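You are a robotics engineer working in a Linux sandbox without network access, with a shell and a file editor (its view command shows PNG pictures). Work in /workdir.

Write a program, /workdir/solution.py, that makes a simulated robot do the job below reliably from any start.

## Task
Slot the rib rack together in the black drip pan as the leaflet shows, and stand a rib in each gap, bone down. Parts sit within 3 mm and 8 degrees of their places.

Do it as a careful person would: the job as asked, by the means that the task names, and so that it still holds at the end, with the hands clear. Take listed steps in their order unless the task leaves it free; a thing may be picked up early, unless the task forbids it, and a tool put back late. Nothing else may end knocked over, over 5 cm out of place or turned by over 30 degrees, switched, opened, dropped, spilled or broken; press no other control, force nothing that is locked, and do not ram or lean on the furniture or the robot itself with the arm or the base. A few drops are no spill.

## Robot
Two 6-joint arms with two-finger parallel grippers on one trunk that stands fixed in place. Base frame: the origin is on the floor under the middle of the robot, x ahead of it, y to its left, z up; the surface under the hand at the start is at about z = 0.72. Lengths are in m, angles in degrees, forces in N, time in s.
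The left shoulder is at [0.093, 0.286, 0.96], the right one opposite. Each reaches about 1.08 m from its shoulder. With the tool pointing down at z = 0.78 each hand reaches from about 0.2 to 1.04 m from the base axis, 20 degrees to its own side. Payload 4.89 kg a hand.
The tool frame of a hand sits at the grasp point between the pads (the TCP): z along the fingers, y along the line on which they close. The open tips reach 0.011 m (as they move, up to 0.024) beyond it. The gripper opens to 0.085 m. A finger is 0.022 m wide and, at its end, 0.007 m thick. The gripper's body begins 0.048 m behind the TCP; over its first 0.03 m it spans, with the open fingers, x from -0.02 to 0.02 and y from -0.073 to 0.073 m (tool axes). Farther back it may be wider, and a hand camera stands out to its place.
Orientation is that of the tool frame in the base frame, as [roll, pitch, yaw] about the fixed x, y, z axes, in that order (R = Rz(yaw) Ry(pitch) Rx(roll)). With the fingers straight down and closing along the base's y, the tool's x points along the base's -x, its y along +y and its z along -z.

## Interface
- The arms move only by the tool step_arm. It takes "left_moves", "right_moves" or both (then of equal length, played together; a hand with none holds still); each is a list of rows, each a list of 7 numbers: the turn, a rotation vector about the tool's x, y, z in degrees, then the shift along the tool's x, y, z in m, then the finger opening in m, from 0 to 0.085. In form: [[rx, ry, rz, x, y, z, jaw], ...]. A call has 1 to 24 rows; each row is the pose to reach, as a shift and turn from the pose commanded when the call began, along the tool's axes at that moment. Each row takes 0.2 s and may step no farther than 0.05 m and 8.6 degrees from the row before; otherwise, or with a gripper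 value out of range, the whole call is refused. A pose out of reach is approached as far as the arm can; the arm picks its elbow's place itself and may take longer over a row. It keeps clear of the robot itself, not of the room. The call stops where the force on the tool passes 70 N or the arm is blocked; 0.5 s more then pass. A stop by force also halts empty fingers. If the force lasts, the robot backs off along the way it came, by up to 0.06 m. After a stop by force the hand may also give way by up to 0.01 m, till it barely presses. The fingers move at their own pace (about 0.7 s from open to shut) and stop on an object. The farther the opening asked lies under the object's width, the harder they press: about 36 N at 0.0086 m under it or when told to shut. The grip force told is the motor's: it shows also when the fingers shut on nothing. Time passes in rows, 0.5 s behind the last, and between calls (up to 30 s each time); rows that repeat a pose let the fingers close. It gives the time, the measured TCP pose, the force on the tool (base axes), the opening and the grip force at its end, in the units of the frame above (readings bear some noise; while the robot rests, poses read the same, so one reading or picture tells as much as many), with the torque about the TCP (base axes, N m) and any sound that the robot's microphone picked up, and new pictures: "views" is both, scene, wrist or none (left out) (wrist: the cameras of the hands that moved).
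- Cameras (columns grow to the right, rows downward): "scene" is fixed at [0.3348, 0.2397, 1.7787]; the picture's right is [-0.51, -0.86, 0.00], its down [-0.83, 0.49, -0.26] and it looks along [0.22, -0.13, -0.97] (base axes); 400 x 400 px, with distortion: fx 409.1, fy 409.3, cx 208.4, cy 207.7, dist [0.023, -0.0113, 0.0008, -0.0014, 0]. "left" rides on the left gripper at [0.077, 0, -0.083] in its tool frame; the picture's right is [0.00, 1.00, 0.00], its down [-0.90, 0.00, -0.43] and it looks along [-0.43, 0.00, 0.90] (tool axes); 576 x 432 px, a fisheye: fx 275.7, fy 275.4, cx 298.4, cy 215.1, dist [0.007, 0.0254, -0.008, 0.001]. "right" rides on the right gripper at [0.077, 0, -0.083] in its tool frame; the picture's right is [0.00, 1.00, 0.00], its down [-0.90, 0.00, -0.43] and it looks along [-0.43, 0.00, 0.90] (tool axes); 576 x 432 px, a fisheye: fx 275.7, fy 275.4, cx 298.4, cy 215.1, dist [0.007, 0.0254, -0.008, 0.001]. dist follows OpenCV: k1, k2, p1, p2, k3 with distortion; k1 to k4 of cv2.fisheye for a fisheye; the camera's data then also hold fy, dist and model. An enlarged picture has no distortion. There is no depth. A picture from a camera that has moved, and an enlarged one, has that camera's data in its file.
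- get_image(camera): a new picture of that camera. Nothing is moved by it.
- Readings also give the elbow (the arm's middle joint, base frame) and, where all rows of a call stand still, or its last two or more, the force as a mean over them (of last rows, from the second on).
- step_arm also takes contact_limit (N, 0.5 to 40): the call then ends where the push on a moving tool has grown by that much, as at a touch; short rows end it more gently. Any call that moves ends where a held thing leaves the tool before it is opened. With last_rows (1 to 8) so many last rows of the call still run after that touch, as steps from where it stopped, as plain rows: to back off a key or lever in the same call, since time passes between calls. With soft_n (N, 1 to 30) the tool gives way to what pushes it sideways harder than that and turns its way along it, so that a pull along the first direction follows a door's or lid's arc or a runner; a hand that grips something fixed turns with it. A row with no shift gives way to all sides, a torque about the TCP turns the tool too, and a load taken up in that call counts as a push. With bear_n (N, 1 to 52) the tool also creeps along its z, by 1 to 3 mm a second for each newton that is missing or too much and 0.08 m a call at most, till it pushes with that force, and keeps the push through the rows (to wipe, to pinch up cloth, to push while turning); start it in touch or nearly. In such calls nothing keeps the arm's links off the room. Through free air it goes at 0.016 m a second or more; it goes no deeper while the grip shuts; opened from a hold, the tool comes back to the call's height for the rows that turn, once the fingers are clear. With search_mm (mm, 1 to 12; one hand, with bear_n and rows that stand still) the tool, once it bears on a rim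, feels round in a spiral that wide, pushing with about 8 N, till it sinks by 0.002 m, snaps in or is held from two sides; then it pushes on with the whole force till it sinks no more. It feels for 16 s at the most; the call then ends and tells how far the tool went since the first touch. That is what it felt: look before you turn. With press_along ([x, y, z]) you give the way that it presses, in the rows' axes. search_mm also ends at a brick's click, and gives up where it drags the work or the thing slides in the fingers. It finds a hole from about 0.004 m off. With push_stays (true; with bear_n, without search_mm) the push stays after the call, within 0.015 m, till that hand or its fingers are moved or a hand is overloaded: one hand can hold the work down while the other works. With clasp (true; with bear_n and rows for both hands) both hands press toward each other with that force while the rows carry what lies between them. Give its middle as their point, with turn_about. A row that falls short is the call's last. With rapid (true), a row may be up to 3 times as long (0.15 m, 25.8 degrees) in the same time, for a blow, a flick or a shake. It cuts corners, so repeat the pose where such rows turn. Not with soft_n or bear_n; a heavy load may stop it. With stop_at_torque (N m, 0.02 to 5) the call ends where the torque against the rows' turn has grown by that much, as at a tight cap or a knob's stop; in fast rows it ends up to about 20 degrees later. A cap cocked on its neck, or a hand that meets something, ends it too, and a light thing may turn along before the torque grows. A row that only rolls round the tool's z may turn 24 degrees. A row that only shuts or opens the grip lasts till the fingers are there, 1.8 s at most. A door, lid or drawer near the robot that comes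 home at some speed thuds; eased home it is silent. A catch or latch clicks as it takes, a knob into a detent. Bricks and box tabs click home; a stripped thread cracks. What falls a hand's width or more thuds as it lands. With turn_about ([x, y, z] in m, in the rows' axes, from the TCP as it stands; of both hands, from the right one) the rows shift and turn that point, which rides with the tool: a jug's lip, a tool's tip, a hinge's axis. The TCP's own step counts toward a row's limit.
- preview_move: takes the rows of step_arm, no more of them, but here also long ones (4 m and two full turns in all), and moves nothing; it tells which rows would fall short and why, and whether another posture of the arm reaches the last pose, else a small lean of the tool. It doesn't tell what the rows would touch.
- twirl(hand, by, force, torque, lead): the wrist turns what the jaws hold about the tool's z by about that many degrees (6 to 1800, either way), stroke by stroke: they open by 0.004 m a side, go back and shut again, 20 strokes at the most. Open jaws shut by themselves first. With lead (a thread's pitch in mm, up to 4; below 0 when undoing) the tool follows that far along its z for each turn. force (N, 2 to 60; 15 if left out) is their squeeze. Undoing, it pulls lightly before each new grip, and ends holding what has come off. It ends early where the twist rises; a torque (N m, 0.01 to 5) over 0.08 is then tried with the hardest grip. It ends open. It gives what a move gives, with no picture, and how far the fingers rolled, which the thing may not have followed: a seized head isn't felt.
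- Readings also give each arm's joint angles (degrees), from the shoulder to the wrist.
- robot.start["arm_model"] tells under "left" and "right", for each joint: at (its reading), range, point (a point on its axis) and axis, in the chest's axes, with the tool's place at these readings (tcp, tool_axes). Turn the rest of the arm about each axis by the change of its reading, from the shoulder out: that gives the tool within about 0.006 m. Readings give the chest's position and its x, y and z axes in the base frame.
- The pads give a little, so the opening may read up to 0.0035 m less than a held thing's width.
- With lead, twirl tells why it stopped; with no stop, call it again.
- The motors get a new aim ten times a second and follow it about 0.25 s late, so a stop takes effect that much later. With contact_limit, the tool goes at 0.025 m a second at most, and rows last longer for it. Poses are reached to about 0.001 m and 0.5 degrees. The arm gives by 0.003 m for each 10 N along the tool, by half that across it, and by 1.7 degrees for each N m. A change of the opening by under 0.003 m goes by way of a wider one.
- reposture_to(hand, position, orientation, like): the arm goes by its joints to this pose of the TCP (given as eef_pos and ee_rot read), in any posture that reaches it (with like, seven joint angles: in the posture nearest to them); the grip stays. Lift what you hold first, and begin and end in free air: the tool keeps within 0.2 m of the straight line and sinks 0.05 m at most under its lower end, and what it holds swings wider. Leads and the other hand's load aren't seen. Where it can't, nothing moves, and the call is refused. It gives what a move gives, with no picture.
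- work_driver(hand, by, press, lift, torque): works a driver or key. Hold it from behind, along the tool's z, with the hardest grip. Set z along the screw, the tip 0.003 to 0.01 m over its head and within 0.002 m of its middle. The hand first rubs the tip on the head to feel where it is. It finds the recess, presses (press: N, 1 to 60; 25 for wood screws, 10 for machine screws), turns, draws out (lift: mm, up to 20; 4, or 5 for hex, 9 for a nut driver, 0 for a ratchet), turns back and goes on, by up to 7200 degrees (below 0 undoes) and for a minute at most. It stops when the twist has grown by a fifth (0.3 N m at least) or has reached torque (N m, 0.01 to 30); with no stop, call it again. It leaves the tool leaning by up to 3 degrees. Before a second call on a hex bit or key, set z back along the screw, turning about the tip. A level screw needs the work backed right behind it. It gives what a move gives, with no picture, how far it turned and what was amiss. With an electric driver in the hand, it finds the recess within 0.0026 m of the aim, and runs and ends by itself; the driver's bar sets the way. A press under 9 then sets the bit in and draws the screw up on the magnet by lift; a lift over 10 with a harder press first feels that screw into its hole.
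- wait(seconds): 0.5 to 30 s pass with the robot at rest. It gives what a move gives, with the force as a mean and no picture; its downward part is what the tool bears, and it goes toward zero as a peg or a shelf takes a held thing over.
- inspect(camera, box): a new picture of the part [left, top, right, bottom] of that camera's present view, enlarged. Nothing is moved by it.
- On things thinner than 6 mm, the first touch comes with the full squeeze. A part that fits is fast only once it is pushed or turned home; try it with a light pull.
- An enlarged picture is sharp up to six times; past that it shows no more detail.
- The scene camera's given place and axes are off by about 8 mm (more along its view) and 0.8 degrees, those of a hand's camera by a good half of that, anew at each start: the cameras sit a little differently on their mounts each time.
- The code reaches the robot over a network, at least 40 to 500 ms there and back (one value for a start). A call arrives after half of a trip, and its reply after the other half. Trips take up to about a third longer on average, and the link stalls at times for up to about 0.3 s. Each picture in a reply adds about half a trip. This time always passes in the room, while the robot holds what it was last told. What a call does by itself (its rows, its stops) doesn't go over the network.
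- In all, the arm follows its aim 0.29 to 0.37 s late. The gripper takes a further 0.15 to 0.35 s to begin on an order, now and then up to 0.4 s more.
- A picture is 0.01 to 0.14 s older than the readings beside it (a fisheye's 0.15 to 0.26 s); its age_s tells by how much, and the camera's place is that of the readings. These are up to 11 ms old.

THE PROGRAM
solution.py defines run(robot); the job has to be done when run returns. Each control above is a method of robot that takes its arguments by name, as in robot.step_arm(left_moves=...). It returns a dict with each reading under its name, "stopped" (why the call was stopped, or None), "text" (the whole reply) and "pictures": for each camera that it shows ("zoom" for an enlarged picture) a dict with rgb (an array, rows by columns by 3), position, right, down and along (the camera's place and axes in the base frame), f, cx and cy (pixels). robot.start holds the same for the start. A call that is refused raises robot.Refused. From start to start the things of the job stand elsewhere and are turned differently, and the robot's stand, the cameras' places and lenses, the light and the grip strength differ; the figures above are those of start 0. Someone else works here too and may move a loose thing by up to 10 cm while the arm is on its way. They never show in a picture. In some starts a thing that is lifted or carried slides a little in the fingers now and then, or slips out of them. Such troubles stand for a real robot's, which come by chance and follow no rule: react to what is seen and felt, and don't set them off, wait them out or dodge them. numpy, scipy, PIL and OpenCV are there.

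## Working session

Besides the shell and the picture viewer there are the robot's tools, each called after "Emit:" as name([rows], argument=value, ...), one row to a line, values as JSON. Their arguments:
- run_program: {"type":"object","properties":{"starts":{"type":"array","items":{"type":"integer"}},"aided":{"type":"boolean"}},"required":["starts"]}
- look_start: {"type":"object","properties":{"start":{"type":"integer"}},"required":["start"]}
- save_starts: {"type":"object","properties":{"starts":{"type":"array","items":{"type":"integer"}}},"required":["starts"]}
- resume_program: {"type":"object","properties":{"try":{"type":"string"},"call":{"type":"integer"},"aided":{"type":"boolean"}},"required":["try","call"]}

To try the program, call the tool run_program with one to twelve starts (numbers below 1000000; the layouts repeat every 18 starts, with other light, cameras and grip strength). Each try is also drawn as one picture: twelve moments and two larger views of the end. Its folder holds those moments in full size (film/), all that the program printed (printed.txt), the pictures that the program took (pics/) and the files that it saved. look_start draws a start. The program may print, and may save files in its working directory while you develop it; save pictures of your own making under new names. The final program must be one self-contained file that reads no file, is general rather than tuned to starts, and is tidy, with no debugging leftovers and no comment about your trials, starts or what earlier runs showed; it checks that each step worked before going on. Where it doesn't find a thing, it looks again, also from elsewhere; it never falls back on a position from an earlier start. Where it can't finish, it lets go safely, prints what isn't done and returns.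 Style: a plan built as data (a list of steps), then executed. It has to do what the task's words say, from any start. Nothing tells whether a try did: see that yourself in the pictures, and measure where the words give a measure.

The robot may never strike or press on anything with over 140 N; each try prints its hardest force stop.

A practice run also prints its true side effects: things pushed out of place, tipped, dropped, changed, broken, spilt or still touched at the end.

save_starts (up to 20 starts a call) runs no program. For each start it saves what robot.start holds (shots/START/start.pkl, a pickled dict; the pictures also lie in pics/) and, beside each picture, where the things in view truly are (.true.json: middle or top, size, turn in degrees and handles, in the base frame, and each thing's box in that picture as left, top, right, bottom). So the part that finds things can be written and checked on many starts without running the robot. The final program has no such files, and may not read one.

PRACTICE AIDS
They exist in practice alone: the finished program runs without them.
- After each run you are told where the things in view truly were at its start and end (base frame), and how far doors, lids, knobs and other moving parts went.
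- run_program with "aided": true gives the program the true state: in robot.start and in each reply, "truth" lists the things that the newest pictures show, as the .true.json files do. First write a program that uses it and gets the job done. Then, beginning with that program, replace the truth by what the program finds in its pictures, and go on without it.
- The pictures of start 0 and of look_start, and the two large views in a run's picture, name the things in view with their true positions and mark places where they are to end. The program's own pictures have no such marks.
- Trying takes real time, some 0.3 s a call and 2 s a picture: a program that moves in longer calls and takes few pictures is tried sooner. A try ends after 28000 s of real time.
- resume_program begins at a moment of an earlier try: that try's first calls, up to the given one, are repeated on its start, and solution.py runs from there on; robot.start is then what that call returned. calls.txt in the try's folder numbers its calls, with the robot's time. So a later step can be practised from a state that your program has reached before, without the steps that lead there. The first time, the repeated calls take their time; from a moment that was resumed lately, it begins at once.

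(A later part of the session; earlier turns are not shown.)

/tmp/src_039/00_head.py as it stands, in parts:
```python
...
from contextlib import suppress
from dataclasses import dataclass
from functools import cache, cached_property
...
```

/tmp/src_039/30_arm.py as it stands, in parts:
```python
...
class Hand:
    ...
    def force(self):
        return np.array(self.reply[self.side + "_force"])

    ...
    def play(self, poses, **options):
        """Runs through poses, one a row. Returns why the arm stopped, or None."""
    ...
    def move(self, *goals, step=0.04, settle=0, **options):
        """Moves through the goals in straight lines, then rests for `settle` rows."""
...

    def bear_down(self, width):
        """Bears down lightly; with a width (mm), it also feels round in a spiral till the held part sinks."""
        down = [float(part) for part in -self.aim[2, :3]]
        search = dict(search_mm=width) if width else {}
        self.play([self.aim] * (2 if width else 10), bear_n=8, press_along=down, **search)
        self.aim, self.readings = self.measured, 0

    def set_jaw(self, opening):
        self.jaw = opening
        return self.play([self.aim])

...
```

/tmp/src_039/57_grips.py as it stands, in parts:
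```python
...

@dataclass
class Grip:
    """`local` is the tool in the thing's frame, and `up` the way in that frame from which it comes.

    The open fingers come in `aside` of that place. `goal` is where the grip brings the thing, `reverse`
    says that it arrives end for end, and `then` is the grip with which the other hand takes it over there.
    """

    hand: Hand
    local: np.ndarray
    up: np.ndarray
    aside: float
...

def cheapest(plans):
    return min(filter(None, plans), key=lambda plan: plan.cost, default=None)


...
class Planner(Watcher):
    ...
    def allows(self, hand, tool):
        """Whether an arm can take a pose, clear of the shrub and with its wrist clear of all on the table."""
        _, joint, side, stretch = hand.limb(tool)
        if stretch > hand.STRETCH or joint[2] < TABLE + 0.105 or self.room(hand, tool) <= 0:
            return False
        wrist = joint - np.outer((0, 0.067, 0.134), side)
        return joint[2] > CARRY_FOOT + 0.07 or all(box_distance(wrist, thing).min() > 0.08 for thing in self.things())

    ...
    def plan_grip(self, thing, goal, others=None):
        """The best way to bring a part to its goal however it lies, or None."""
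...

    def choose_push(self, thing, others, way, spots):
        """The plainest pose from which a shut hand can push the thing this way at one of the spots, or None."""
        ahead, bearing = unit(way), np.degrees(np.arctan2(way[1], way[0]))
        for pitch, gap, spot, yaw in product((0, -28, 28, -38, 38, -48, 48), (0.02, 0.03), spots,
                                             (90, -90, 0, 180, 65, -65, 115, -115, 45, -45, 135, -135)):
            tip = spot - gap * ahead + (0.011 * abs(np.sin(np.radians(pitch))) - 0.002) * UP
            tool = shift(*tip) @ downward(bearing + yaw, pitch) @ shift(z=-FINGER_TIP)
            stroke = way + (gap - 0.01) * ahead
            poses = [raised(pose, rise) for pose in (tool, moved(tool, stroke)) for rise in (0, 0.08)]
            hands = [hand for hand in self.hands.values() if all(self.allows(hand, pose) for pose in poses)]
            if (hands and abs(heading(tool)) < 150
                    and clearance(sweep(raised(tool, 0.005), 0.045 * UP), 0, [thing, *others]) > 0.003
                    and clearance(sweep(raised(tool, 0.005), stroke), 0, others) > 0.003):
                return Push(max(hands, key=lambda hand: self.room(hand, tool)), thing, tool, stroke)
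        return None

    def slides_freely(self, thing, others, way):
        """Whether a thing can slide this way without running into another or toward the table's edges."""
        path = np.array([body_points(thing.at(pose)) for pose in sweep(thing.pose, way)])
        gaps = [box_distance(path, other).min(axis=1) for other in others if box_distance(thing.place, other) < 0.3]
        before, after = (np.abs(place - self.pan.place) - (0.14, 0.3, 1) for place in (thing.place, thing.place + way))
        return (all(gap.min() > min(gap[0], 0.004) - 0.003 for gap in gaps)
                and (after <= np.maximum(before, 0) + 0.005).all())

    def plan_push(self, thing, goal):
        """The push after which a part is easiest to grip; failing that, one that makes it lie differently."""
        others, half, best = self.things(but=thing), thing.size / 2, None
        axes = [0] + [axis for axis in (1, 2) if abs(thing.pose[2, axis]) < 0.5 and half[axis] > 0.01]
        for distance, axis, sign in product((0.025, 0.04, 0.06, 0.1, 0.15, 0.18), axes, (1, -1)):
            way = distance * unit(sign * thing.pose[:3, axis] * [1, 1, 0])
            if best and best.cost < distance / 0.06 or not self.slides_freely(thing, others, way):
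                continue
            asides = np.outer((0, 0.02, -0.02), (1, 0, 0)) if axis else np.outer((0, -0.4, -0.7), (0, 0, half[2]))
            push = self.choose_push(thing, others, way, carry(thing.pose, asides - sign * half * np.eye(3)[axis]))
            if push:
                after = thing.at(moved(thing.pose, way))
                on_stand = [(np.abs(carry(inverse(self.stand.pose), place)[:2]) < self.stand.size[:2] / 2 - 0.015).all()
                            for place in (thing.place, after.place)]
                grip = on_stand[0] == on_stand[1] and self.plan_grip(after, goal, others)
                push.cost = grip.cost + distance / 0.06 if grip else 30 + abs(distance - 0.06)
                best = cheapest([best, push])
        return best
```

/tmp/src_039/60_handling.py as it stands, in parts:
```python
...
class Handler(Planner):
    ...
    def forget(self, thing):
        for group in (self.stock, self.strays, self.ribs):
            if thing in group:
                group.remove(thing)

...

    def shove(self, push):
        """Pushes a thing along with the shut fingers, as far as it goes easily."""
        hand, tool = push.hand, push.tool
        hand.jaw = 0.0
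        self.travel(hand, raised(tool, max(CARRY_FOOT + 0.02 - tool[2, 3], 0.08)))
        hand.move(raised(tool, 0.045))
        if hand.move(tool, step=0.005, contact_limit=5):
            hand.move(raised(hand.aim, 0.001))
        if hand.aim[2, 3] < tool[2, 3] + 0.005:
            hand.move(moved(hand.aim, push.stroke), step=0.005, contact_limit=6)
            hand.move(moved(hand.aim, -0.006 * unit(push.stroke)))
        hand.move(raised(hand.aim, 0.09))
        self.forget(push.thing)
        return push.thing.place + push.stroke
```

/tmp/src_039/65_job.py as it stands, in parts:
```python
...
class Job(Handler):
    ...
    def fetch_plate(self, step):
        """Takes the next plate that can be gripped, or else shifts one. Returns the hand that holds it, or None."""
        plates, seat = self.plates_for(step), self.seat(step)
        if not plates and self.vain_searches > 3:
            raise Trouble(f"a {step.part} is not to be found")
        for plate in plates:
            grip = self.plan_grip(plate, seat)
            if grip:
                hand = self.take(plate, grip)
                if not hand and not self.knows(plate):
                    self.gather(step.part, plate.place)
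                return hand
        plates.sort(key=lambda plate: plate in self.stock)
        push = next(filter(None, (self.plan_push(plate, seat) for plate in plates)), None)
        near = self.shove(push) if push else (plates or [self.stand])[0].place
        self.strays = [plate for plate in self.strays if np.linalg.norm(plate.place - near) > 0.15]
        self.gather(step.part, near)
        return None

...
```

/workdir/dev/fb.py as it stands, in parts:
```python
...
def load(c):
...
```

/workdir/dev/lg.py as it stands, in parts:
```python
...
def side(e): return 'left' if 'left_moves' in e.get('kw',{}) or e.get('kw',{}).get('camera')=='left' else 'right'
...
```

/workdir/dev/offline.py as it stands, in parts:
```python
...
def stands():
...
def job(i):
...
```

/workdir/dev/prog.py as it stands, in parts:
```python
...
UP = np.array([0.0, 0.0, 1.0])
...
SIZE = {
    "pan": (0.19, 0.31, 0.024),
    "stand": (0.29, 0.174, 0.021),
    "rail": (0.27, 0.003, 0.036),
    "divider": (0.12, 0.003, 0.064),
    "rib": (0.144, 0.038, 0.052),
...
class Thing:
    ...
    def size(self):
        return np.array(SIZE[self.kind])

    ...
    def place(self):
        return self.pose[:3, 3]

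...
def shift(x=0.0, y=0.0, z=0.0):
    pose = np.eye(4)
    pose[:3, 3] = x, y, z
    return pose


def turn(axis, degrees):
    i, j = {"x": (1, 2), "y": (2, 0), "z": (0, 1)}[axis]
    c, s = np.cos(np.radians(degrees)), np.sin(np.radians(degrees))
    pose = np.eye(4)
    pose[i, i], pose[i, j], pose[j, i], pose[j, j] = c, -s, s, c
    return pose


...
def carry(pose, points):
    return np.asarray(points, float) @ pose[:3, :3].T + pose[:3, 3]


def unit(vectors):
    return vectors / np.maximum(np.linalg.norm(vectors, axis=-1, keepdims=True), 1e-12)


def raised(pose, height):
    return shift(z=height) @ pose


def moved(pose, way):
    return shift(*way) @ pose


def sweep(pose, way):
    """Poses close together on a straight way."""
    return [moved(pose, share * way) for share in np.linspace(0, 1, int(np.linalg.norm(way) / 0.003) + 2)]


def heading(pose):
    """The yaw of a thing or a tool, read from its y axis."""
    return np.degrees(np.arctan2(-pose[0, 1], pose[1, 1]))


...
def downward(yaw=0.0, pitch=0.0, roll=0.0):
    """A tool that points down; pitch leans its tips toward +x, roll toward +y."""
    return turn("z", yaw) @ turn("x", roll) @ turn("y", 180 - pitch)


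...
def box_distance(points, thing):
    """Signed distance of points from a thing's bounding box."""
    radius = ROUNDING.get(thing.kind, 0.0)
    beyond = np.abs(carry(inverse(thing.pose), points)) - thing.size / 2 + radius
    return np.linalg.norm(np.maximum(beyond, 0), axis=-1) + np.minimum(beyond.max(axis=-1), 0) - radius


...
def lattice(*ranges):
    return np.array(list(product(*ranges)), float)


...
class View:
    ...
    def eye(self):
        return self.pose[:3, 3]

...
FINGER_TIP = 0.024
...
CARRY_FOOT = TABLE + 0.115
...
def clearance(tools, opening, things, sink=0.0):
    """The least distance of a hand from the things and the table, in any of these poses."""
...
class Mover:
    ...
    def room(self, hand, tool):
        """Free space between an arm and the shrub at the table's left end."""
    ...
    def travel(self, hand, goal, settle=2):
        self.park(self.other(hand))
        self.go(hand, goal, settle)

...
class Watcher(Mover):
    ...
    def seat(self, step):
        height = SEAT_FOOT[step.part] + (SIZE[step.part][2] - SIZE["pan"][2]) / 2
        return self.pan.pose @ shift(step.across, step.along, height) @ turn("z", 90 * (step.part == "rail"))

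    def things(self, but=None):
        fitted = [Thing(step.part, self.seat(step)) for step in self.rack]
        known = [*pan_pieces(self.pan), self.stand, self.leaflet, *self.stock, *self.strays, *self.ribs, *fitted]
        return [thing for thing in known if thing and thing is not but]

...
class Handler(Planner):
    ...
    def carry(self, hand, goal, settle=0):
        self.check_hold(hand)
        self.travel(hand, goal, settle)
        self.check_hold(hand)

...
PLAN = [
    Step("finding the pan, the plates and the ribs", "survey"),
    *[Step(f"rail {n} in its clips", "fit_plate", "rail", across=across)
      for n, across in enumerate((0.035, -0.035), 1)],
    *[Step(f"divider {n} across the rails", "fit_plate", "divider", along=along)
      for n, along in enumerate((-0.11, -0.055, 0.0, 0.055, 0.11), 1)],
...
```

```bash
cd /workdir/dev; cat offline.py; echo ----; cat e13.py; echo ----; cat drops.py | head -50; echo ---; cat fake.py | head -40
```

```text
from ds import *
from reach import truth
class R: pass
_ST={}
def stands():
    if not _ST:
        for d in sorted(glob.glob('/workdir/runs/01[4-9]_*')):
            if not os.path.exists(d+'/log.pkl'): continue
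            n=int(d.split('start')[1])%18
            for e in pickle.load(open(d+'/log.pkl','rb')):
                T=things(e.get('truth',[]))
                if n not in _ST and sum(t.kind in('rail','divider') for t in T)==7 and any(t.kind=='stand' for t in T): _ST[n]=T
    return _ST
def job(i):
    r=R(); r.start=pickle.load(open(f'/workdir/shots/{i}/start.pkl','rb')); j=Job(r)
    T=things([t for t in truth(i) if 'centre' in t]); g=lambda k:[t for t in T if t.kind==k]
    j.pan=(g('pan') or [find_pan(j.first_views)[0]])[0]; j.stand=(g('stand') or [None])[0]; j.ribs=g('rib'); j.shrub=j.pan.place[:2]+SHRUB_CORNER
    j.leaflet=Thing('leaflet',shift(j.pan.place[0]+0.24,j.pan.place[1],TABLE)@turn('z',90)@turn('x',20)@shift(0,-0.04,0.14))
    j.stock=g('rail')+g('divider')
    if j.stand is not None and len(j.stock)<7:
        j.stock=[Thing('rail',j.stand.pose@shift(0,y,0.0155)) for y in(-0.07,-0.035)]+[Thing('divider',j.stand.pose@shift(x,y,0.0295)) for x,y in((-.076,0),(.076,0),(-.076,.035),(.076,.035),(-.076,.07))]
    return j
def regular(i):
    j=job(i); out=[]; t0=time.time()
    if j.stand is None: return f'{i} no stand'
    for st in PLAN:
        if st.action!='fit_plate': continue
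        for _ in range(2):
            P=j.plates_for(st); g=None
            for p in P:
                g=j.plan_grip(p,j.seat(st))
                if g: break
            if g: out.append(f"{g.hand.side[0]}{g.cost:.1f}"); j.forget(p); j.rack.append(st); break
            u=j.plan_push(P[0],j.seat(st))
            if not u: out.append('NOPUSH'); break
            out.append(f"[{u.hand.side[0]} {np.linalg.norm(u.stroke)*1000:.0f} t{180-tilt(u.tool):.0f} h{heading(u.tool):.0f} {u.cost:.1f}]"); P[0].pose=moved(P[0].pose,u.stroke-0.01*unit(u.stroke))
    loose=list(j.ribs); out.append('|')
    for st in gaps():
        gs=[(j.plan_grip(r,j.seat(st)),r) for r in loose]
        if not gs: break
        g,r=min(gs,key=lambda x:x[0].cost if x[0] else 99); loose.remove(r)
        out.append(f"{g.hand.side[0]}{g.cost:.1f}" if g else 'none'+str(r.place[:2])); r.pose=j.seat(st)
    return ' '.join([str(i),str(j.pan.place[:2]),*out,f'{time.time()-t0:.0f}s'])
if __name__=='__main__':
    from multiprocessing import Pool
    with Pool(2) as p:
        for l in p.imap(regular,range(18)): print(l)
----
from offline import *
def sc(i,x,y,h,roll):
    j=job(i); j.rack=[s for s in PLAN if s.action=='fit_plate']; j.stock=[]
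    if j.stand is None: j.stand=[t for t in stands()[i] if t.kind=='stand'][0]
    for r,s in zip(j.ribs[:3],gaps()): j.free_spots.append(r.pose); r.pose=j.seat(s)
    r=j.ribs[3]; j.free_spots.append(r.pose); r.pose=shift(x,y,0.743)@turn('z',h)@turn('x',roll)
    return j,r
def f(a):
    j,r=sc(9,0.7,-0.449,*a); t0=time.time(); g=j.plan_grip(r,j.seat(gaps()[3]))
    return a,g and (g.hand.side,round(g.cost,1),round(heading(g.tool(r))),(g.goal[:2,3]-j.pan.place[:2]).round(2).tolist(),round(heading(levelled(g.goal))),round(heading(g.goal@turn('z',180*g.reverse)@g.local))),round(time.time()-t0)
from multiprocessing import Pool
with Pool(2) as p:
    for o in p.imap(f,[(h,roll) for roll in (90,-90) for h in (-80,-60,-40,-20,-10,0,10,20,40,60,80)]): print(o)
----
from lg import *
import os
pat=sys.argv[1]
for d in sorted(glob.glob(f'/workdir/runs/{pat}')):
    log=L(os.path.basename(d)); out=[]
    calls=[e for e in log if 'note' not in e]
    for i,e in enumerate(log):
        slip='note' in e and e['note'][0]=='SLIP'; real='note' not in e and e.get('stopped') and 'left the' in e['stopped']
        if slip or real:
            c=e['call']; before={(t['name'],tuple(np.round(t['centre'],3))) for k in range(max(c-25,0),c-1) for t in calls[k]['truth']}
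            later=calls[min(c+8,len(calls)-1)]['truth']
            new=[(t['name'].split()[-1][:4] if 'div' not in t['name'] else 'div',t['centre'],t['yaw'],t['tilt']) for t in later if not any(n==t['name'] and np.linalg.norm(np.subtract(p,t['centre']))<0.004 for n,p in before)]
            print(os.path.basename(d)[9:],c,'REAL' if real else '',e['note'][2][:2,3] if slip else '',*new)
---
# kinematic dry run: no physics, checks rows and crashes
import sys,pickle,numpy as np
sys.path.insert(0,'/workdir'); 
from reach import truth
import solution as S
class Fake:
    class Refused(Exception): pass
    def __init__(s,i):
        s.start=pickle.load(open(f'/workdir/shots/{i}/start.pkl','rb')); s.start['truth']=truth(i); s.o=dict(s.start); s.t=0
    def step_arm(s,**kw):
        side='left' if 'left_moves' in kw else 'right'; rows=kw[side+'_moves']
        T=S.shift(*s.o[side+'_eef_pos']); T[:3,:3]=S.Rotation.from_euler('xyz',s.o[side+'_ee_rot'],degrees=True).as_matrix()
        last=T
        for r in rows:
            P=T@S.twist(np.r_[r[3:6],np.radians(r[:3])]); d,a=S.apart(last,P); assert d<0.05 and a<8.6,(d,a); last=P
        s.t+=0.2*len(rows)+0.7; j=rows[-1][6]
        s.o=dict(s.o); s.o.update({side+'_eef_pos':list(P[:3,3]),side+'_ee_rot':list(S.Rotation.from_matrix(P[:3,:3]).as_euler('xyz',degrees=True)),side+'_width':0.003 if j==0 else 0.038 if abs(j-.026)<1e-6 else j,'clock':s.t,'stopped':None}); return s.o
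    def get_image(s,camera): s.t+=0.3; s.n=getattr(s,'n',0)+1; return s.o
for i in map(int,sys.argv[1:]):
    S._Spy.log.clear(); f=Fake(i); S.run(f); print(i,round(f.t),f.n,len(S._Spy.log))
```

```bash
cd /workdir; cat src/10_geometry.py; sed -n 1,30p src/42_pan.py
```

```text
# ---------------------------------------------------------------- geometry

def shift(x=0.0, y=0.0, z=0.0):
    pose = np.eye(4)
    pose[:3, 3] = x, y, z
    return pose


def turn(axis, degrees):
    i, j = {"x": (1, 2), "y": (2, 0), "z": (0, 1)}[axis]
    c, s = np.cos(np.radians(degrees)), np.sin(np.radians(degrees))
    pose = np.eye(4)
    pose[i, i], pose[i, j], pose[j, i], pose[j, j] = c, -s, s, c
    return pose


def twist(vector):
    """The pose made of a shift (m) and a rotation vector (radians)."""
    pose = shift(*vector[:3])
    pose[:3, :3] = Rotation.from_rotvec(vector[3:]).as_matrix()
    return pose


def untwist(pose):
    return np.r_[pose[:3, 3], Rotation.from_matrix(pose[:3, :3]).as_rotvec()]


def inverse(pose):
    return np.linalg.inv(pose)


def carry(pose, points):
    return np.asarray(points, float) @ pose[:3, :3].T + pose[:3, 3]


def unit(vectors):
    return vectors / np.maximum(np.linalg.norm(vectors, axis=-1, keepdims=True), 1e-12)


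def raised(pose, height):
    return shift(z=height) @ pose


def moved(pose, way):
    return shift(*way) @ pose


def sweep(pose, way):
    """Poses close together on a straight way."""
    return [moved(pose, share * way) for share in np.linspace(0, 1, int(np.linalg.norm(way) / 0.003) + 2)]


def heading(pose):
    """The yaw of a thing or a tool, read from its y axis."""
    return np.degrees(np.arctan2(-pose[0, 1], pose[1, 1]))


def levelled(pose):
    """The level pose at the same place whose x axis heads the same way."""
    return shift(*pose[:3, 3]) @ turn("z", np.degrees(np.arctan2(pose[1, 0], pose[0, 0])))


def tilt(pose, axis=2):
    """The angle between one of a pose's axes and straight up."""
    return np.degrees(np.arccos(np.clip(pose[2, axis], -1, 1)))


def apart(a, b):
    """Distance and angle between two poses."""
    change = untwist(inverse(a) @ b)
    return np.linalg.norm(change[:3]), np.degrees(np.linalg.norm(change[3:]))


def downward(yaw=0.0, pitch=0.0, roll=0.0):
    """A tool that points down; pitch leans its tips toward +x, roll toward +y."""
    return turn("z", yaw) @ turn("x", roll) @ turn("y", 180 - pitch)


def between(a, b, share):
    """A pose on the way from a to b; the yaw never passes through the robot's own direction."""
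    yaw_a, yaw_b = heading(a), heading(b)
    lean_a, lean_b = (turn("z", -yaw_a) @ a)[:3, :3], (turn("z", -yaw_b) @ b)[:3, :3]
    change = Rotation.from_matrix(lean_a.T @ lean_b).as_rotvec()
    pose = shift(*(a[:3, 3] + share * (b[:3, 3] - a[:3, 3])))
    pose[:3, :3] = (turn("z", yaw_a + share * (yaw_b - yaw_a))[:3, :3] @ lean_a
                    @ Rotation.from_rotvec(share * change).as_matrix())
    return pose


def nearest_on(path, pose):
    """The pose on a path that lies nearest to this one."""
    stops = [between(a, b, share) for a, b in zip(path, path[1:]) for share in np.linspace(0, 1, 13)]
    return min(stops, key=lambda stop: np.linalg.norm(stop[:3, 3] - pose[:3, 3]))


def box_distance(points, thing):
    """Signed distance of points from a thing's bounding box."""
    radius = ROUNDING.get(thing.kind, 0.0)
    beyond = np.abs(carry(inverse(thing.pose), points)) - thing.size / 2 + radius
    return np.linalg.norm(np.maximum(beyond, 0), axis=-1) + np.minimum(beyond.max(axis=-1), 0) - radius


def half_height(thing):
    return np.abs(thing.pose[2, :3]) @ thing.size / 2


def lattice(*ranges):
    return np.array(list(product(*ranges)), float)


def body_points(thing):
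    return carry(thing.pose, thing.size * lattice(np.linspace(-0.5, 0.5, 41), (-0.4, 0.4), np.linspace(-0.45, 0.45, 9)))
# ---------------------------------------------------------------- the pan and the stand

PAN_BODY = np.vstack([rounded_ring(0.189, 0.309, 0.017, height) for height in (0.0115, -0.009)])


def pan_pieces(pan):
    """The pan's floor and what stands up from it."""
    places = [("long rim", 0.09 * sign, 0) for sign in (1, -1)] + [("short rim", 0, 0.15 * sign) for sign in (1, -1)]
    places += [("clip", x, y) for x, y in product(RAILS, (0.129, -0.129))]
    return [Thing("floor", raised(pan.pose, -0.01)), *(Thing(kind, pan.pose @ shift(x, y)) for kind, x, y in places)]


def refine_pan(pan, views, covers=(), reaches=(0.004, 0.002, 0.0012)):
    def response(view, rows, scale):
        light = pixel_values(view.lightness, rows)
        return step_across(np.minimum(light, 1.0)) / 0.25 * (1 - ramp(np.roll(light, 6, axis=1), 0.4, 0.6))

    return fit_outline(pan, views, lambda view, pose: silhouette(view, pose, PAN_BODY, 0.004), response,
                       LEVEL, reaches, covers, blur=1.5)


def fit_pan(rough, views, covers):
    """The best fit near a rough place, which the shade beside a neighbour may have drawn aside."""
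    starts = [Thing("pan", rough.pose @ shift(x, y)) for x, y in lattice((0, -0.012, 0.012), (0, -0.012, 0.012))]
    fits = [refine_pan(start, views, covers, (0.01, 0.005, 0.002, 0.0012)) for start in starts]
    return max(fits, key=lambda fit: fit[1])


def find_pan(views):
    grid, values, seen = plan_view(views, "darkness", TABLE + 0.018, (0.72, -0.05), (0.32, 0.55))
```

```bash
cd /workdir/dev; export OMP_NUM_THREADS=1 OPENBLAS_NUM_THREADS=1; python3 drops.py '0[123]*' 2>&1 | grep -v "'rib'" | cut -c1-200; grep -l "Stopped" ../runs/0[23]*/printed.txt
```

```text
Traceback (most recent call last):
  File "/workdir/dev/drops.py", line 8, in <module>
    slip='note' in e and e['note'][0]=='SLIP'; real='note' not in e and e.get('stopped') and 'left the' in e['stopped']
                                                                        ^^^^^
AttributeError: 'tuple' object has no attribute 'get'
../runs/021_start132/printed.txt
../runs/023_start48/printed.txt
../runs/024_start148/printed.txt
../runs/024_start153/printed.txt
../runs/025_start175/printed.txt
../runs/025_start182/printed.txt
../runs/026_start175/printed.txt
../runs/026_start182/printed.txt
../runs/026_start184/printed.txt
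../runs/026_start187/printed.txt
../runs/027_start189/printed.txt
../runs/039_start251/printed.txt
```

```bash
cd /workdir/dev; export OMP_NUM_THREADS=1 OPENBLAS_NUM_THREADS=1; cat > drops.py <<'E'
from lg import *
import os
for d in sorted(x for pat in sys.argv[1:] for x in glob.glob(f'/workdir/runs/{pat}')):
    if not os.path.exists(d+'/log.pkl'): continue
    log=pickle.load(open(d+'/log.pkl','rb'))
    if not isinstance(log[0],dict): continue
    calls=[e for e in log if 'note' not in e]; fail='Stopped' in open(d+'/printed.txt').read()
    pan=next((t['centre'] for e in calls for t in e['truth'] if 'pan' in t['name']),None)
    for i,e in enumerate(log):
        slip='note' in e and e['note'][0]=='SLIP'; real='note' not in e and e.get('stopped') and 'left the' in e['stopped']
        if slip or real:
            c=e['call']; before={(t['name'],tuple(np.round(t['centre'],3))) for k in range(max(c-40,0),c-1) for t in calls[k]['truth']}
            later=calls[min(c+8,len(calls)-1)]['truth']
            new=[(t['name'].split()[-1][:4] if 'div' not in t['name'] else 'div',np.round(np.subtract(t['centre'],[pan[0],pan[1],0.72])*1000).astype(int).tolist(),t['yaw'],t['tilt']) for t in later if not any(n==t['name'] and np.linalg.norm(np.subtract(p,t['centre']))<0.004 for n,p in before)]
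            new=[n for n in new if n[0] in('div','rail')]
            if new: print(os.path.basename(d).replace('_start','/'),c,'REAL' if real else '',*new,'FAIL'*fail)
E
python3 drops.py '01[4-9]_*' '0[23]*' 2>&1 | cut -c1-160
```

```text
014/50 202 REAL ('div', [-135, 272, 22], -2.0, 90) 
018/75 156  ('div', [-1, 0, 42], 1.0, 0) 
018/75 196  ('div', [-23, 158, 23], 3.0, 51) 
018/80 172 REAL ('div', [25, 299, 45], 0.0, 38) 
018/80 197  ('div', [-2, -1, 42], 0.0, 0) 
018/80 201  ('div', [-2, -1, 42], 0.0, 0) 
018/80 237  ('div', [-132, 9, 17], 26.0, 84) 
018/81 46  ('rail', [-26, 189, 24], -8.0, 92) 
018/81 71  ('rail', [-36, -3, 31], -90.0, 4) 
018/87 167  ('div', [-13, 0, 71], 1.0, 4) 
018/87 192  ('div', [-11, -77, 41], 0.0, 90) 
021/127 144  ('div', [-1, -1, 42], 0.0, 4) 
021/132 205 REAL ('div', [-76, 183, 24], 0.0, 87) FAIL
023/132 212 REAL ('div', [-82, 228, 40], 2.0, 6) 
023/76 45 REAL ('rail', [-46, 225, 22], -3.0, 90) 
023/76 117 REAL ('rail', [-68, 4, 49], -19.0, 91) 
023/76 229 REAL ('div', [29, 243, 22], -3.0, 90) 
024/151 53 REAL ('rail', [18, -35, 25], 20.0, 90) 
024/168 151 REAL ('div', [-97, 247, 22], 3.0, 90) 
025/174 191  ('div', [-11, -6, 41], 5.0, 90) 
025/175 46  ('rail', [32, 21, 16], 83.0, 90) FAIL
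025/175 236  ('div', [17, 164, 25], 8.0, 45) FAIL
025/176 45  ('rail', [35, 0, 22], 90.0, 0) 
025/176 145  ('div', [-32, 138, 34], 0.0, 22) 
025/177 45  ('rail', [31, 23, 32], -78.0, 4) 
025/177 238  ('div', [0, 1, 42], 0.0, 0) 
025/178 67  ('rail', [-13, 61, 33], 67.0, 5) 
025/178 258 REAL ('div', [23, 293, 22], 6.0, 90) 
025/179 67  ('rail', [-59, 154, 33], -32.0, 93) 
025/179 160  ('div', [0, 54, 42], 0.0, 0) 
025/180 78  ('rail', [-33, 11, 5], -72.0, 90) 
025/180 151  ('div', [0, 111, 42], 0.0, 0) 
025/181 45  ('rail', [39, 27, 16], 79.0, 91) 
025/181 171  ('div', [0, 55, 42], -1.0, 0) 
025/182 97  ('rail', [-35, 1, 22], 90.0, 0) FAIL
025/182 238  ('div', [-35, 133, 48], 0.0, 45) FAIL
025/183 79  ('rail', [-9, 19, 16], 81.0, 90) 
025/183 199  ('div', [1, 55, 42], 0.0, 0) 
026/175 46  ('rail', [-11, 31, 16], -61.0, 85) FAIL
026/176 45  ('rail', [35, 0, 22], 90.0, 0) 
026/176 133  ('div', [-26, 128, 40], -3.0, 89) 
026/182 97  ('rail', [-37, 7, 26], -85.0, 148) FAIL
026/184 145  ('div', [-18, 8, 41], 0.0, 90) FAIL
026/185 152  ('div', [1, 57, 42], 0.0, 0) 
026/186 174  ('div', [-1, -56, 42], 0.0, 0) 
026/187 170  ('div', [0, -55, 42], 0.0, 0) FAIL
026/188 91  ('div', [-5, 109, 53], -4.0, 8) 
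029/217 101 REAL ('div', [-82, 234, 22], 6.0, 90) 
038/215 181 REAL ('div', [-93, 226, 22], -3.0, 90) 
```

```bash
cd /workdir; python3 - <<'E'
import re
p='src/57_grips.py'; s=open(p).read()
s=s.replace('''@dataclass
class Push:
    hand: Hand
    thing: Thing
    tool: np.ndarray
    stroke: np.ndarray
    cost: float = 0.0
''','''@dataclass
class Push:
    """A stroke of the shut fingers, against a thing's side or `on_top` of it."""

    hand: Hand
    thing: Thing
    tool: np.ndarray
    stroke: np.ndarray
    on_top: bool = False
    cost: float = 0.0
''')
s=s.replace('''    def slides_freely(self''','''    def choose_drag(self, thing, others, way):
        """The plainest pose from which a shut hand can press on a flat plate and draw it this way, or None."""
        for pitch, along, yaw in product((0, 15, 30), (0, 0.1, -0.1, 0.2, -0.2), (0, 45, -45, 90, -90)):
            tip = carry(thing.pose, (along * thing.size[0], 0, 0)) + (0.011 * np.sin(np.radians(pitch)) + 0.002) * UP
            tool = shift(*tip) @ downward(yaw, pitch) @ shift(z=-FINGER_TIP)
            poses = [raised(pose, rise) for pose in (tool, moved(tool, way)) for rise in (0, 0.08)]
            hands = [hand for hand in self.hands.values() if all(self.allows(hand, pose) for pose in poses)]
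            if hands and clearance(sweep(raised(tool, 0.003), 0.045 * UP) + sweep(raised(tool, 0.003), way), 0,
                                   others) > 0.003:
                return Push(max(hands, key=lambda hand: self.room(hand, tool)), thing, tool, way, True)
        return None

    def slides_freely(self''')
s=s.replace('''            push = self.choose_push(thing, others, way, carry(thing.pose, asides - sign * half * np.eye(3)[axis]))
''','''            spots = carry(thing.pose, asides - sign * half * np.eye(3)[axis])
            flat = thing.kind != "rib" and abs(thing.pose[2, 1]) > 0.94
            push = flat and self.choose_drag(thing, others, way) or self.choose_push(thing, others, way, spots)
''')
open(p,'w').write(s)
E
python3 dev/build.py spy >/dev/null; cat > dev/e16.py <<'E'
from offline import *
import sys
def base(i):
    j=job(i)
    if j.stand is None: j.stand=[t for t in stands()[i] if t.kind=='stand'][0]; 
    if abs(j.stand.pose[0,0])<0.7: j.stand.pose=j.stand.pose@turn('z',90)
    j.stock=[Thing('rail',j.stand.pose@shift(0,y,0.0155)) for y in(-0.07,-0.035)]+[Thing('divider',j.stand.pose@shift(x,y,0.0295)) for x,y in((-.076,0),(.076,0),(-.076,.035),(.076,.035),(-.076,.07))]
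    return j
def scene(i,case,seed):
    rng=np.random.default_rng(seed*100+i); j=base(i); plates=[s for s in PLAN if s.action=='fit_plate']
    kind='rail' if case[0]=='r' else 'divider'
    n=1 if kind=='rail' else int(rng.integers(2,7))   # the step that needs it
    if kind=='rail': j.rack=plates[:1]; j.stock=j.stock[2:]
    else: j.rack=plates[:n]; j.stock=j.stock[n+1:]
    for _ in range(4000):
        flip=turn('x',rng.choice((90,-90))); size=SIZE[kind]
        if case[1]=='s':
            pose=j.stand.pose@shift(rng.normal(0,0.01) if kind=='rail' else rng.choice((-.076,.076))+rng.normal(0,0.015),rng.uniform(-0.08,0.08),0.012)@turn('z',rng.normal(0,4))@flip
        elif case[1]=='t':
            pose=j.stand.pose@shift(rng.normal(0,0.01) if kind=='rail' else rng.choice((-.076,.076))+rng.normal(0,0.015),rng.uniform(-0.17,-0.1),-0.009)@turn('z',rng.normal(0,4))@flip
        elif case[1]=='p':
            pose=j.pan.pose@shift(rng.uniform(-.07,.07),rng.uniform(-.03,.03),-0.0065)@turn('z',90+rng.normal(0,12))@flip
        elif case[1]=='r':
            pose=j.pan.pose@shift(rng.normal(0,.012),rng.uniform(-.1,.12),0.0295)@turn('z',rng.normal(0,6))@flip
        t=Thing(kind,pose); P=carry(pose,t.size*lattice(np.linspace(-.5,.5,60),[0],np.linspace(-.5,.5,12)))
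        if all(box_distance(P,o).min()>0.0005 for o in j.things()) and (case[1]!='t' or abs(pose[1,3]-j.pan.place[1])>0.16): break
    else: return None
    j.strays=[t]; return j,t,plates[n]
def f(a):
    s=scene(*a)
    if s is None: return a,'-'
    j,t,st=s; t0=time.time(); out=[(t.place[:2]-j.pan.place[:2]).round(3).tolist()]
    for k in range(4):
        g=j.plan_grip(t,j.seat(st))
        if g: out.append(f'GRIP {g.hand.side[0]}{g.cost:.1f}'); break
        u=j.plan_push(t,j.seat(st))
        if not u: out.append('NOPUSH'); break
        w=u.stroke if u.on_top else u.stroke-0.01*unit(u.stroke)
        out.append(f"[{'drag' if u.on_top else 'push'} {u.hand.side[0]} {(w[:2]*1000).round()} {u.cost:.1f}]"); t.pose=moved(t.pose,w)
    else: out.append('FAIL')
    return a,*out,f'{time.time()-t0:.0f}s'
if __name__=='__main__':
    from multiprocessing import Pool
    with Pool(2) as p:
        for o in p.imap(f,[(i,c,int(sys.argv[2]) if len(sys.argv)>2 else 0) for c in sys.argv[1].split(',') for i in range(18)]): print(*o,flush=True)
E
cd dev; export OMP_NUM_THREADS=1 OPENBLAS_NUM_THREADS=1; time timeout 560 python3 e16.py rt
```

```text
(0, 'rt', 0) -
(1, 'rt', 0) -
(2, 'rt', 0) -
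(3, 'rt', 0) -
(4, 'rt', 0) -
(5, 'rt', 0) -
(6, 'rt', 0) -
(7, 'rt', 0) -
(8, 'rt', 0) [-0.051, 0.181] [drag l [150.   5.] 6.1] GRIP l3.6 16s
(9, 'rt', 0) -
(10, 'rt', 0) -
(11, 'rt', 0) -
(12, 'rt', 0) [0.043, 0.177] [drag l [-180.    5.] 4.8] GRIP l1.8 17s
(13, 'rt', 0) -
(14, 'rt', 0) -
(15, 'rt', 0) -
(16, 'rt', 0) -
(17, 'rt', 0) -
real	0m31.867s
user	1m0.662s
sys	0m0.342s
```

```bash
cd /workdir/dev; export OMP_NUM_THREADS=1 OPENBLAS_NUM_THREADS=1; cat > e17.py <<'E'
from e16 import *
for i in range(18):
    j=base(i); c=carry(j.stand.pose,[(-.145,-.087,0),(.145,-.087,0)])-j.pan.place
    e=lambda x:np.interp(x,c[:,0],c[:,1])-0.155
    print(i,j.pan.place[:2],'stand x',c[:,0].round(3),'strip',round(e(-.095)*1000),round(e(.095)*1000),round(heading(j.stand.pose)))
import e16
def sc(*a):
    j=base(17); plates=[s for s in PLAN if s.action=='fit_plate']; j.rack=plates[:1]; j.stock=j.stock[2:]
    t=Thing('rail',shift(0.713,0.167,0.7215)@turn('x',-90)); j.strays=[t]; return j,t,plates[1]
e16.scene=sc; print(*f((17,'x',0)))
E
python3 e17.py; time timeout 500 python3 e16.py rs,ds
```

```text
0 [0.71 0.04] stand x [-0.17  0.12] strip 34 40 2
1 [ 0.76 -0.01] stand x [-0.14  0.14] strip 26 53 8
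2 [ 0.76 -0.01] stand x [-0.13  0.16] strip 33 53 6
3 [ 0.76 -0.06] stand x [-0.1   0.19] strip 25 35 3
4 [ 0.76 -0.06] stand x [-0.19  0.1 ] strip 41 31 -3
5 [ 0.76 -0.06] stand x [-0.15  0.14] strip 24 28 1
6 [ 0.76 -0.01] stand x [-0.17  0.12] strip 18 24 2
7 [0.76 0.09] stand x [-0.19  0.1 ] strip 24 27 1
8 [ 0.76 -0.02] stand x [-0.19  0.1 ] strip 51 51 0
9 [ 0.76 -0.21] stand x [-0.18  0.11] strip 22 29 2
10 [0.76 0.04] stand x [-0.16  0.13] strip 38 28 -3
11 [ 0.76 -0.11] stand x [-0.1   0.19] strip 33 23 -3
12 [ 0.76 -0.01] stand x [-0.09  0.2 ] strip 47 41 -2
13 [ 0.71 -0.11] stand x [-0.09  0.2 ] strip 18 43 8
14 [ 0.76 -0.01] stand x [-0.2   0.09] strip 39 26 -4
15 [0.71 0.04] stand x [-0.15  0.14] strip 22 22 0
16 [ 0.76 -0.01] stand x [-0.1   0.19] strip 18 35 5
17 [ 0.76 -0.01] stand x [-0.19  0.1 ] strip 45 35 -3
(17, 'x', 0) [-0.047, 0.174] [drag l [150.   0.] 6.1] GRIP l3.6 14s
(0, 'rs', 0) [-0.032, 0.205] GRIP r2.0 1s
(1, 'rs', 0) [0.005, 0.226] GRIP l2.3 0s
(2, 'rs', 0) [0.014, 0.236] [drag l [-99. -16.] 6.9] GRIP l5.2 12s
(3, 'rs', 0) [0.035, 0.212] GRIP l3.4 0s
(4, 'rs', 0) [-0.044, 0.221] GRIP l3.1 2s
(5, 'rs', 0) [-0.012, 0.198] GRIP r3.9 0s
(6, 'rs', 0) [-0.018, 0.235] [drag l [  3. -40.] 4.3] GRIP r3.6 17s
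(7, 'rs', 0) [-0.044, 0.228] [drag l [ -1. -25.] 4.0] GRIP l3.6 12s
(8, 'rs', 0) [-0.059, 0.264] [drag r [ -1. -40.] 2.7] GRIP r2.0 8s
(9, 'rs', 0) [-0.047, 0.216] [drag r [100.  -5.] 4.6] GRIP r2.9 13s
(10, 'rs', 0) [-0.019, 0.218] GRIP l3.8 0s
(11, 'rs', 0) [0.044, 0.225] [drag r [ -3. -25.] 3.8] GRIP r3.4 7s
(12, 'rs', 0) [0.063, 0.234] [drag l [-100.   -2.] 8.0] GRIP r6.3 9s
(13, 'rs', 0) [0.052, 0.212] GRIP r3.4 1s
(14, 'rs', 0) [-0.051, 0.235] [drag l [ -1. -25.] 2.4] GRIP r2.0 12s
(15, 'rs', 0) [-0.002, 0.207] GRIP l5.4 1s
(16, 'rs', 0) [0.05, 0.208] GRIP l3.4 0s
(17, 'rs', 0) [-0.053, 0.207] GRIP r2.0 1s
(0, 'ds', 0) [0.055, 0.204] GRIP l5.0 0s
(1, 'ds', 0) [0.058, 0.276] [drag l [-148.  -25.] 4.3] GRIP r1.8 5s
(2, 'ds', 0) [-0.067, 0.212] GRIP l1.9 0s
(3, 'ds', 0) [-0.03, 0.283] [drag r [-25.  -1.] 3.5] GRIP r3.1 3s
(4, 'ds', 0) [0.052, 0.208] GRIP l5.5 1s
(5, 'ds', 0) [-0.086, 0.232] GRIP r1.8 0s
(6, 'ds', 0) [0.009, 0.243] [drag l [-100.    5.] 3.4] GRIP r1.8 8s
(7, 'ds', 0) [0.025, 0.224] GRIP l3.8 1s
(8, 'ds', 0) [-0.136, 0.273] GRIP r1.8 0s
(9, 'ds', 0) [0.007, 0.198] GRIP r4.0 0s
(10, 'ds', 0) [-0.104, 0.225] GRIP r2.3 0s
(11, 'ds', 0) [0.144, 0.187] [drag l [-150.   11.] 6.1] GRIP l3.6 2s
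(12, 'ds', 0) [0.139, 0.23] GRIP l2.9 0s
(13, 'ds', 0) [0.141, 0.254] [drag r [-58. -14.] 2.8] GRIP r1.8 2s
(14, 'ds', 0) [0.062, 0.2] GRIP l6.4 1s
(15, 'ds', 0) [0.049, 0.191] GRIP l5.0 0s
(16, 'ds', 0) [0.131, 0.256] [drag l [-176.  -38.] 4.8] GRIP r1.8 5s
(17, 'ds', 0) [-0.125, 0.267] GRIP r2.3 0s
real	1m6.188s
user	2m6.601s
sys	0m0.964s
```

```bash
cd /workdir; python3 - <<'E'
p='src/57_grips.py'; s=open(p).read()
s=s.replace('abs(thing.pose[2, 1]) > 0.94','abs(thing.pose[2, 1]) > 0.96')
old=s[s.index('    def choose_push('):s.index('    def slides_freely')]
new='''    def stroke_from(self, thing, tip, yaw, pitch, stroke, others):
        """The stroke that shut fingers make from this place, by the arm that has most room for it, or None."""
        tool = shift(*tip + 0.011 * abs(np.sin(np.radians(pitch))) * UP) @ downward(yaw, pitch) @ shift(z=-FINGER_TIP)
        poses = [raised(pose, rise) for pose in (tool, moved(tool, stroke)) for rise in (0, 0.08)]
        hands = [hand for hand in self.hands.values() if all(self.allows(hand, pose) for pose in poses)]
        if (hands and abs(heading(tool)) < 150
                and clearance(sweep(raised(tool, 0.005), 0.045 * UP), 0, [thing, *others]) > 0.003
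                and clearance(sweep(raised(tool, 0.005), stroke), 0, others) > 0.003):
            return Push(max(hands, key=lambda hand: self.room(hand, tool)), thing, tool, stroke)
        return None

    def choose_push(self, thing, others, way, spots):
        """The plainest way to push a thing along at one of these spots on its side, or None."""
        ahead, bearing = unit(way), np.degrees(np.arctan2(way[1], way[0]))
        yaws = (90, -90, 0, 180, 65, -65, 115, -115, 45, -45, 135, -135)
        return first(self.stroke_from(thing, spot - gap * ahead - 0.002 * UP, bearing + yaw, pitch,
                                      way + (gap - 0.01) * ahead, others)
                     for pitch, gap, spot, yaw in product((0, -28, 28, -38, 38, -48, 48), (0.02, 0.03), spots, yaws))

    def choose_drag(self, plate, others, way):
        """The plainest way to draw a flat plate along from on top, or None; pushing fingers would ride up on it."""
        spots = carry(plate.pose, np.outer((0, 0.1, -0.1, 0.2, -0.2), (plate.size[0], 0, 0))) + 0.002 * UP
        push = first(self.stroke_from(plate, spot, yaw, pitch, way, others)
                     for pitch, spot, yaw in product((0, 15, 30), spots, (0, 45, -45, 90, -90)))
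        return push and replace(push, on_top=True)

'''
s=s.replace(old,new)
s=s.replace('''def cheapest(plans):''','''def first(plans):
    return next(filter(None, plans), None)


def cheapest(plans):''')
open(p,'w').write(s)
p='src/00_head.py'; s=open(p).read(); s=s.replace('from dataclasses import dataclass','from dataclasses import dataclass, replace'); open(p,'w').write(s)
p='src/65_job.py'; s=open(p).read()
s=s.replace('push = next(filter(None, (self.plan_push(plate, seat) for plate in plates)), None)','push = first(self.plan_push(plate, seat) for plate in plates)'); open(p,'w').write(s)
p='src/30_arm.py'; s=open(p).read()
old=s[s.index('    def bear_down('):s.index('    def set_jaw')]
new='''    def press(self, poses, force, **options):
        """Runs through poses while it presses straight down with this force."""
        self.play(poses, bear_n=force, press_along=[float(part) for part in -self.aim[2, :3]], **options)
        self.aim, self.readings = self.measured, 0

    def bear_down(self, width):
        """Bears down lightly; with a width (mm), it also feels round in a spiral till the held part sinks."""
        search = dict(search_mm=width) if width else {}
        self.press([self.aim] * (2 if width else 10), 8, **search)

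    def drag(self, way):
        """Presses on what lies under the finger tips and draws it along."""
        self.press([moved(self.aim, share * way) for share in np.linspace(-0.2, 1.05, 24).clip(0, 1)], 16)

'''
s=s.replace(old,new); open(p,'w').write(s)
p='src/60_handling.py'; s=open(p).read()
old=s[s.index('    def shove('):]
new='''    def shove(self, push):
        """Moves a thing along with the shut fingers, as far as it goes easily. Returns where it should be then."""
        hand, tool = push.hand, push.tool
        hand.jaw = 0.0
        self.travel(hand, raised(tool, max(CARRY_FOOT + 0.02 - tool[2, 3], 0.08)))
        hand.move(raised(tool, 0.045))
        touched = hand.move(raised(tool, -0.008 * push.on_top), step=0.005, contact_limit=5)
        arrived = hand.aim[2, 3] < tool[2, 3] + 0.005
        if push.on_top:
            if touched and arrived:
                hand.drag(push.stroke)
        elif arrived:
            if touched:
                hand.move(raised(hand.aim, 0.001))
            hand.move(moved(hand.aim, push.stroke), step=0.005, contact_limit=6)
            hand.move(moved(hand.aim, -0.006 * unit(push.stroke)))
        hand.move(raised(hand.aim, 0.09))
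        self.forget(push.thing)
        return push.thing.place + push.stroke
'''
s=s.replace(old,new); open(p,'w').write(s)
E
grep -n "\bfirst\b" src/*.py
```

```text
src/00_head.py:4:which are first calibrated against the still scene. A pose is a 4 x 4 matrix in the base frame;
src/00_head.py:40:# Height of a part's foot over the table where it belongs, its way down from where it may first touch,
src/30_arm.py:84:        """Elbow, first wrist joint and sideways axis of the arm, and how far it is stretched."""
src/30_arm.py:102:        for first in range(0, len(poses), 24):
src/30_arm.py:103:            part, back = poses[first:first + 24], inverse(self.aim)
src/41_fitting.py:133:    """The cells that top their surroundings, the best first."""
src/43_plates.py:83:            # A stretch of a rail's edge may pass for a divider, so a rail in its usual place goes first.
src/45_fallen.py:63:    """The nearly level lines in the room on which edges of several pictures agree, the clearest first."""
src/55_looking.py:3:# Each hand's first views: the spot (ahead, outward), its distance, and the hand's yaw, pitch and roll.
src/55_looking.py:48:        first = 3 * (round_number % 3)
src/55_looking.py:49:        return [self.view_from(hand, np.array(point), distance, *lean) for lean in GLANCES[first:first + 3]]
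src/57_grips.py:3:# The ways in which a part may be gripped, the plainest first: lean along and across it, place along it, depth, opening.
src/57_grips.py:56:def first(plans):
src/57_grips.py:184:        return first(self.stroke_from(thing, spot - gap * ahead - 0.002 * UP, bearing + yaw, pitch,
src/57_grips.py:191:        push = first(self.stroke_from(plate, spot, yaw, pitch, way, others)
src/65_job.py:22:        """The plates that may go to this seat, in the order of the stand; one that lies in the pan has to go first."""
src/65_job.py:40:        push = first(self.plan_push(plate, seat) for plate in plates)
src/65_job.py:101:        """The loose rib that is easiest to take, or None; those that lie on the rack go first, from the top."""
```

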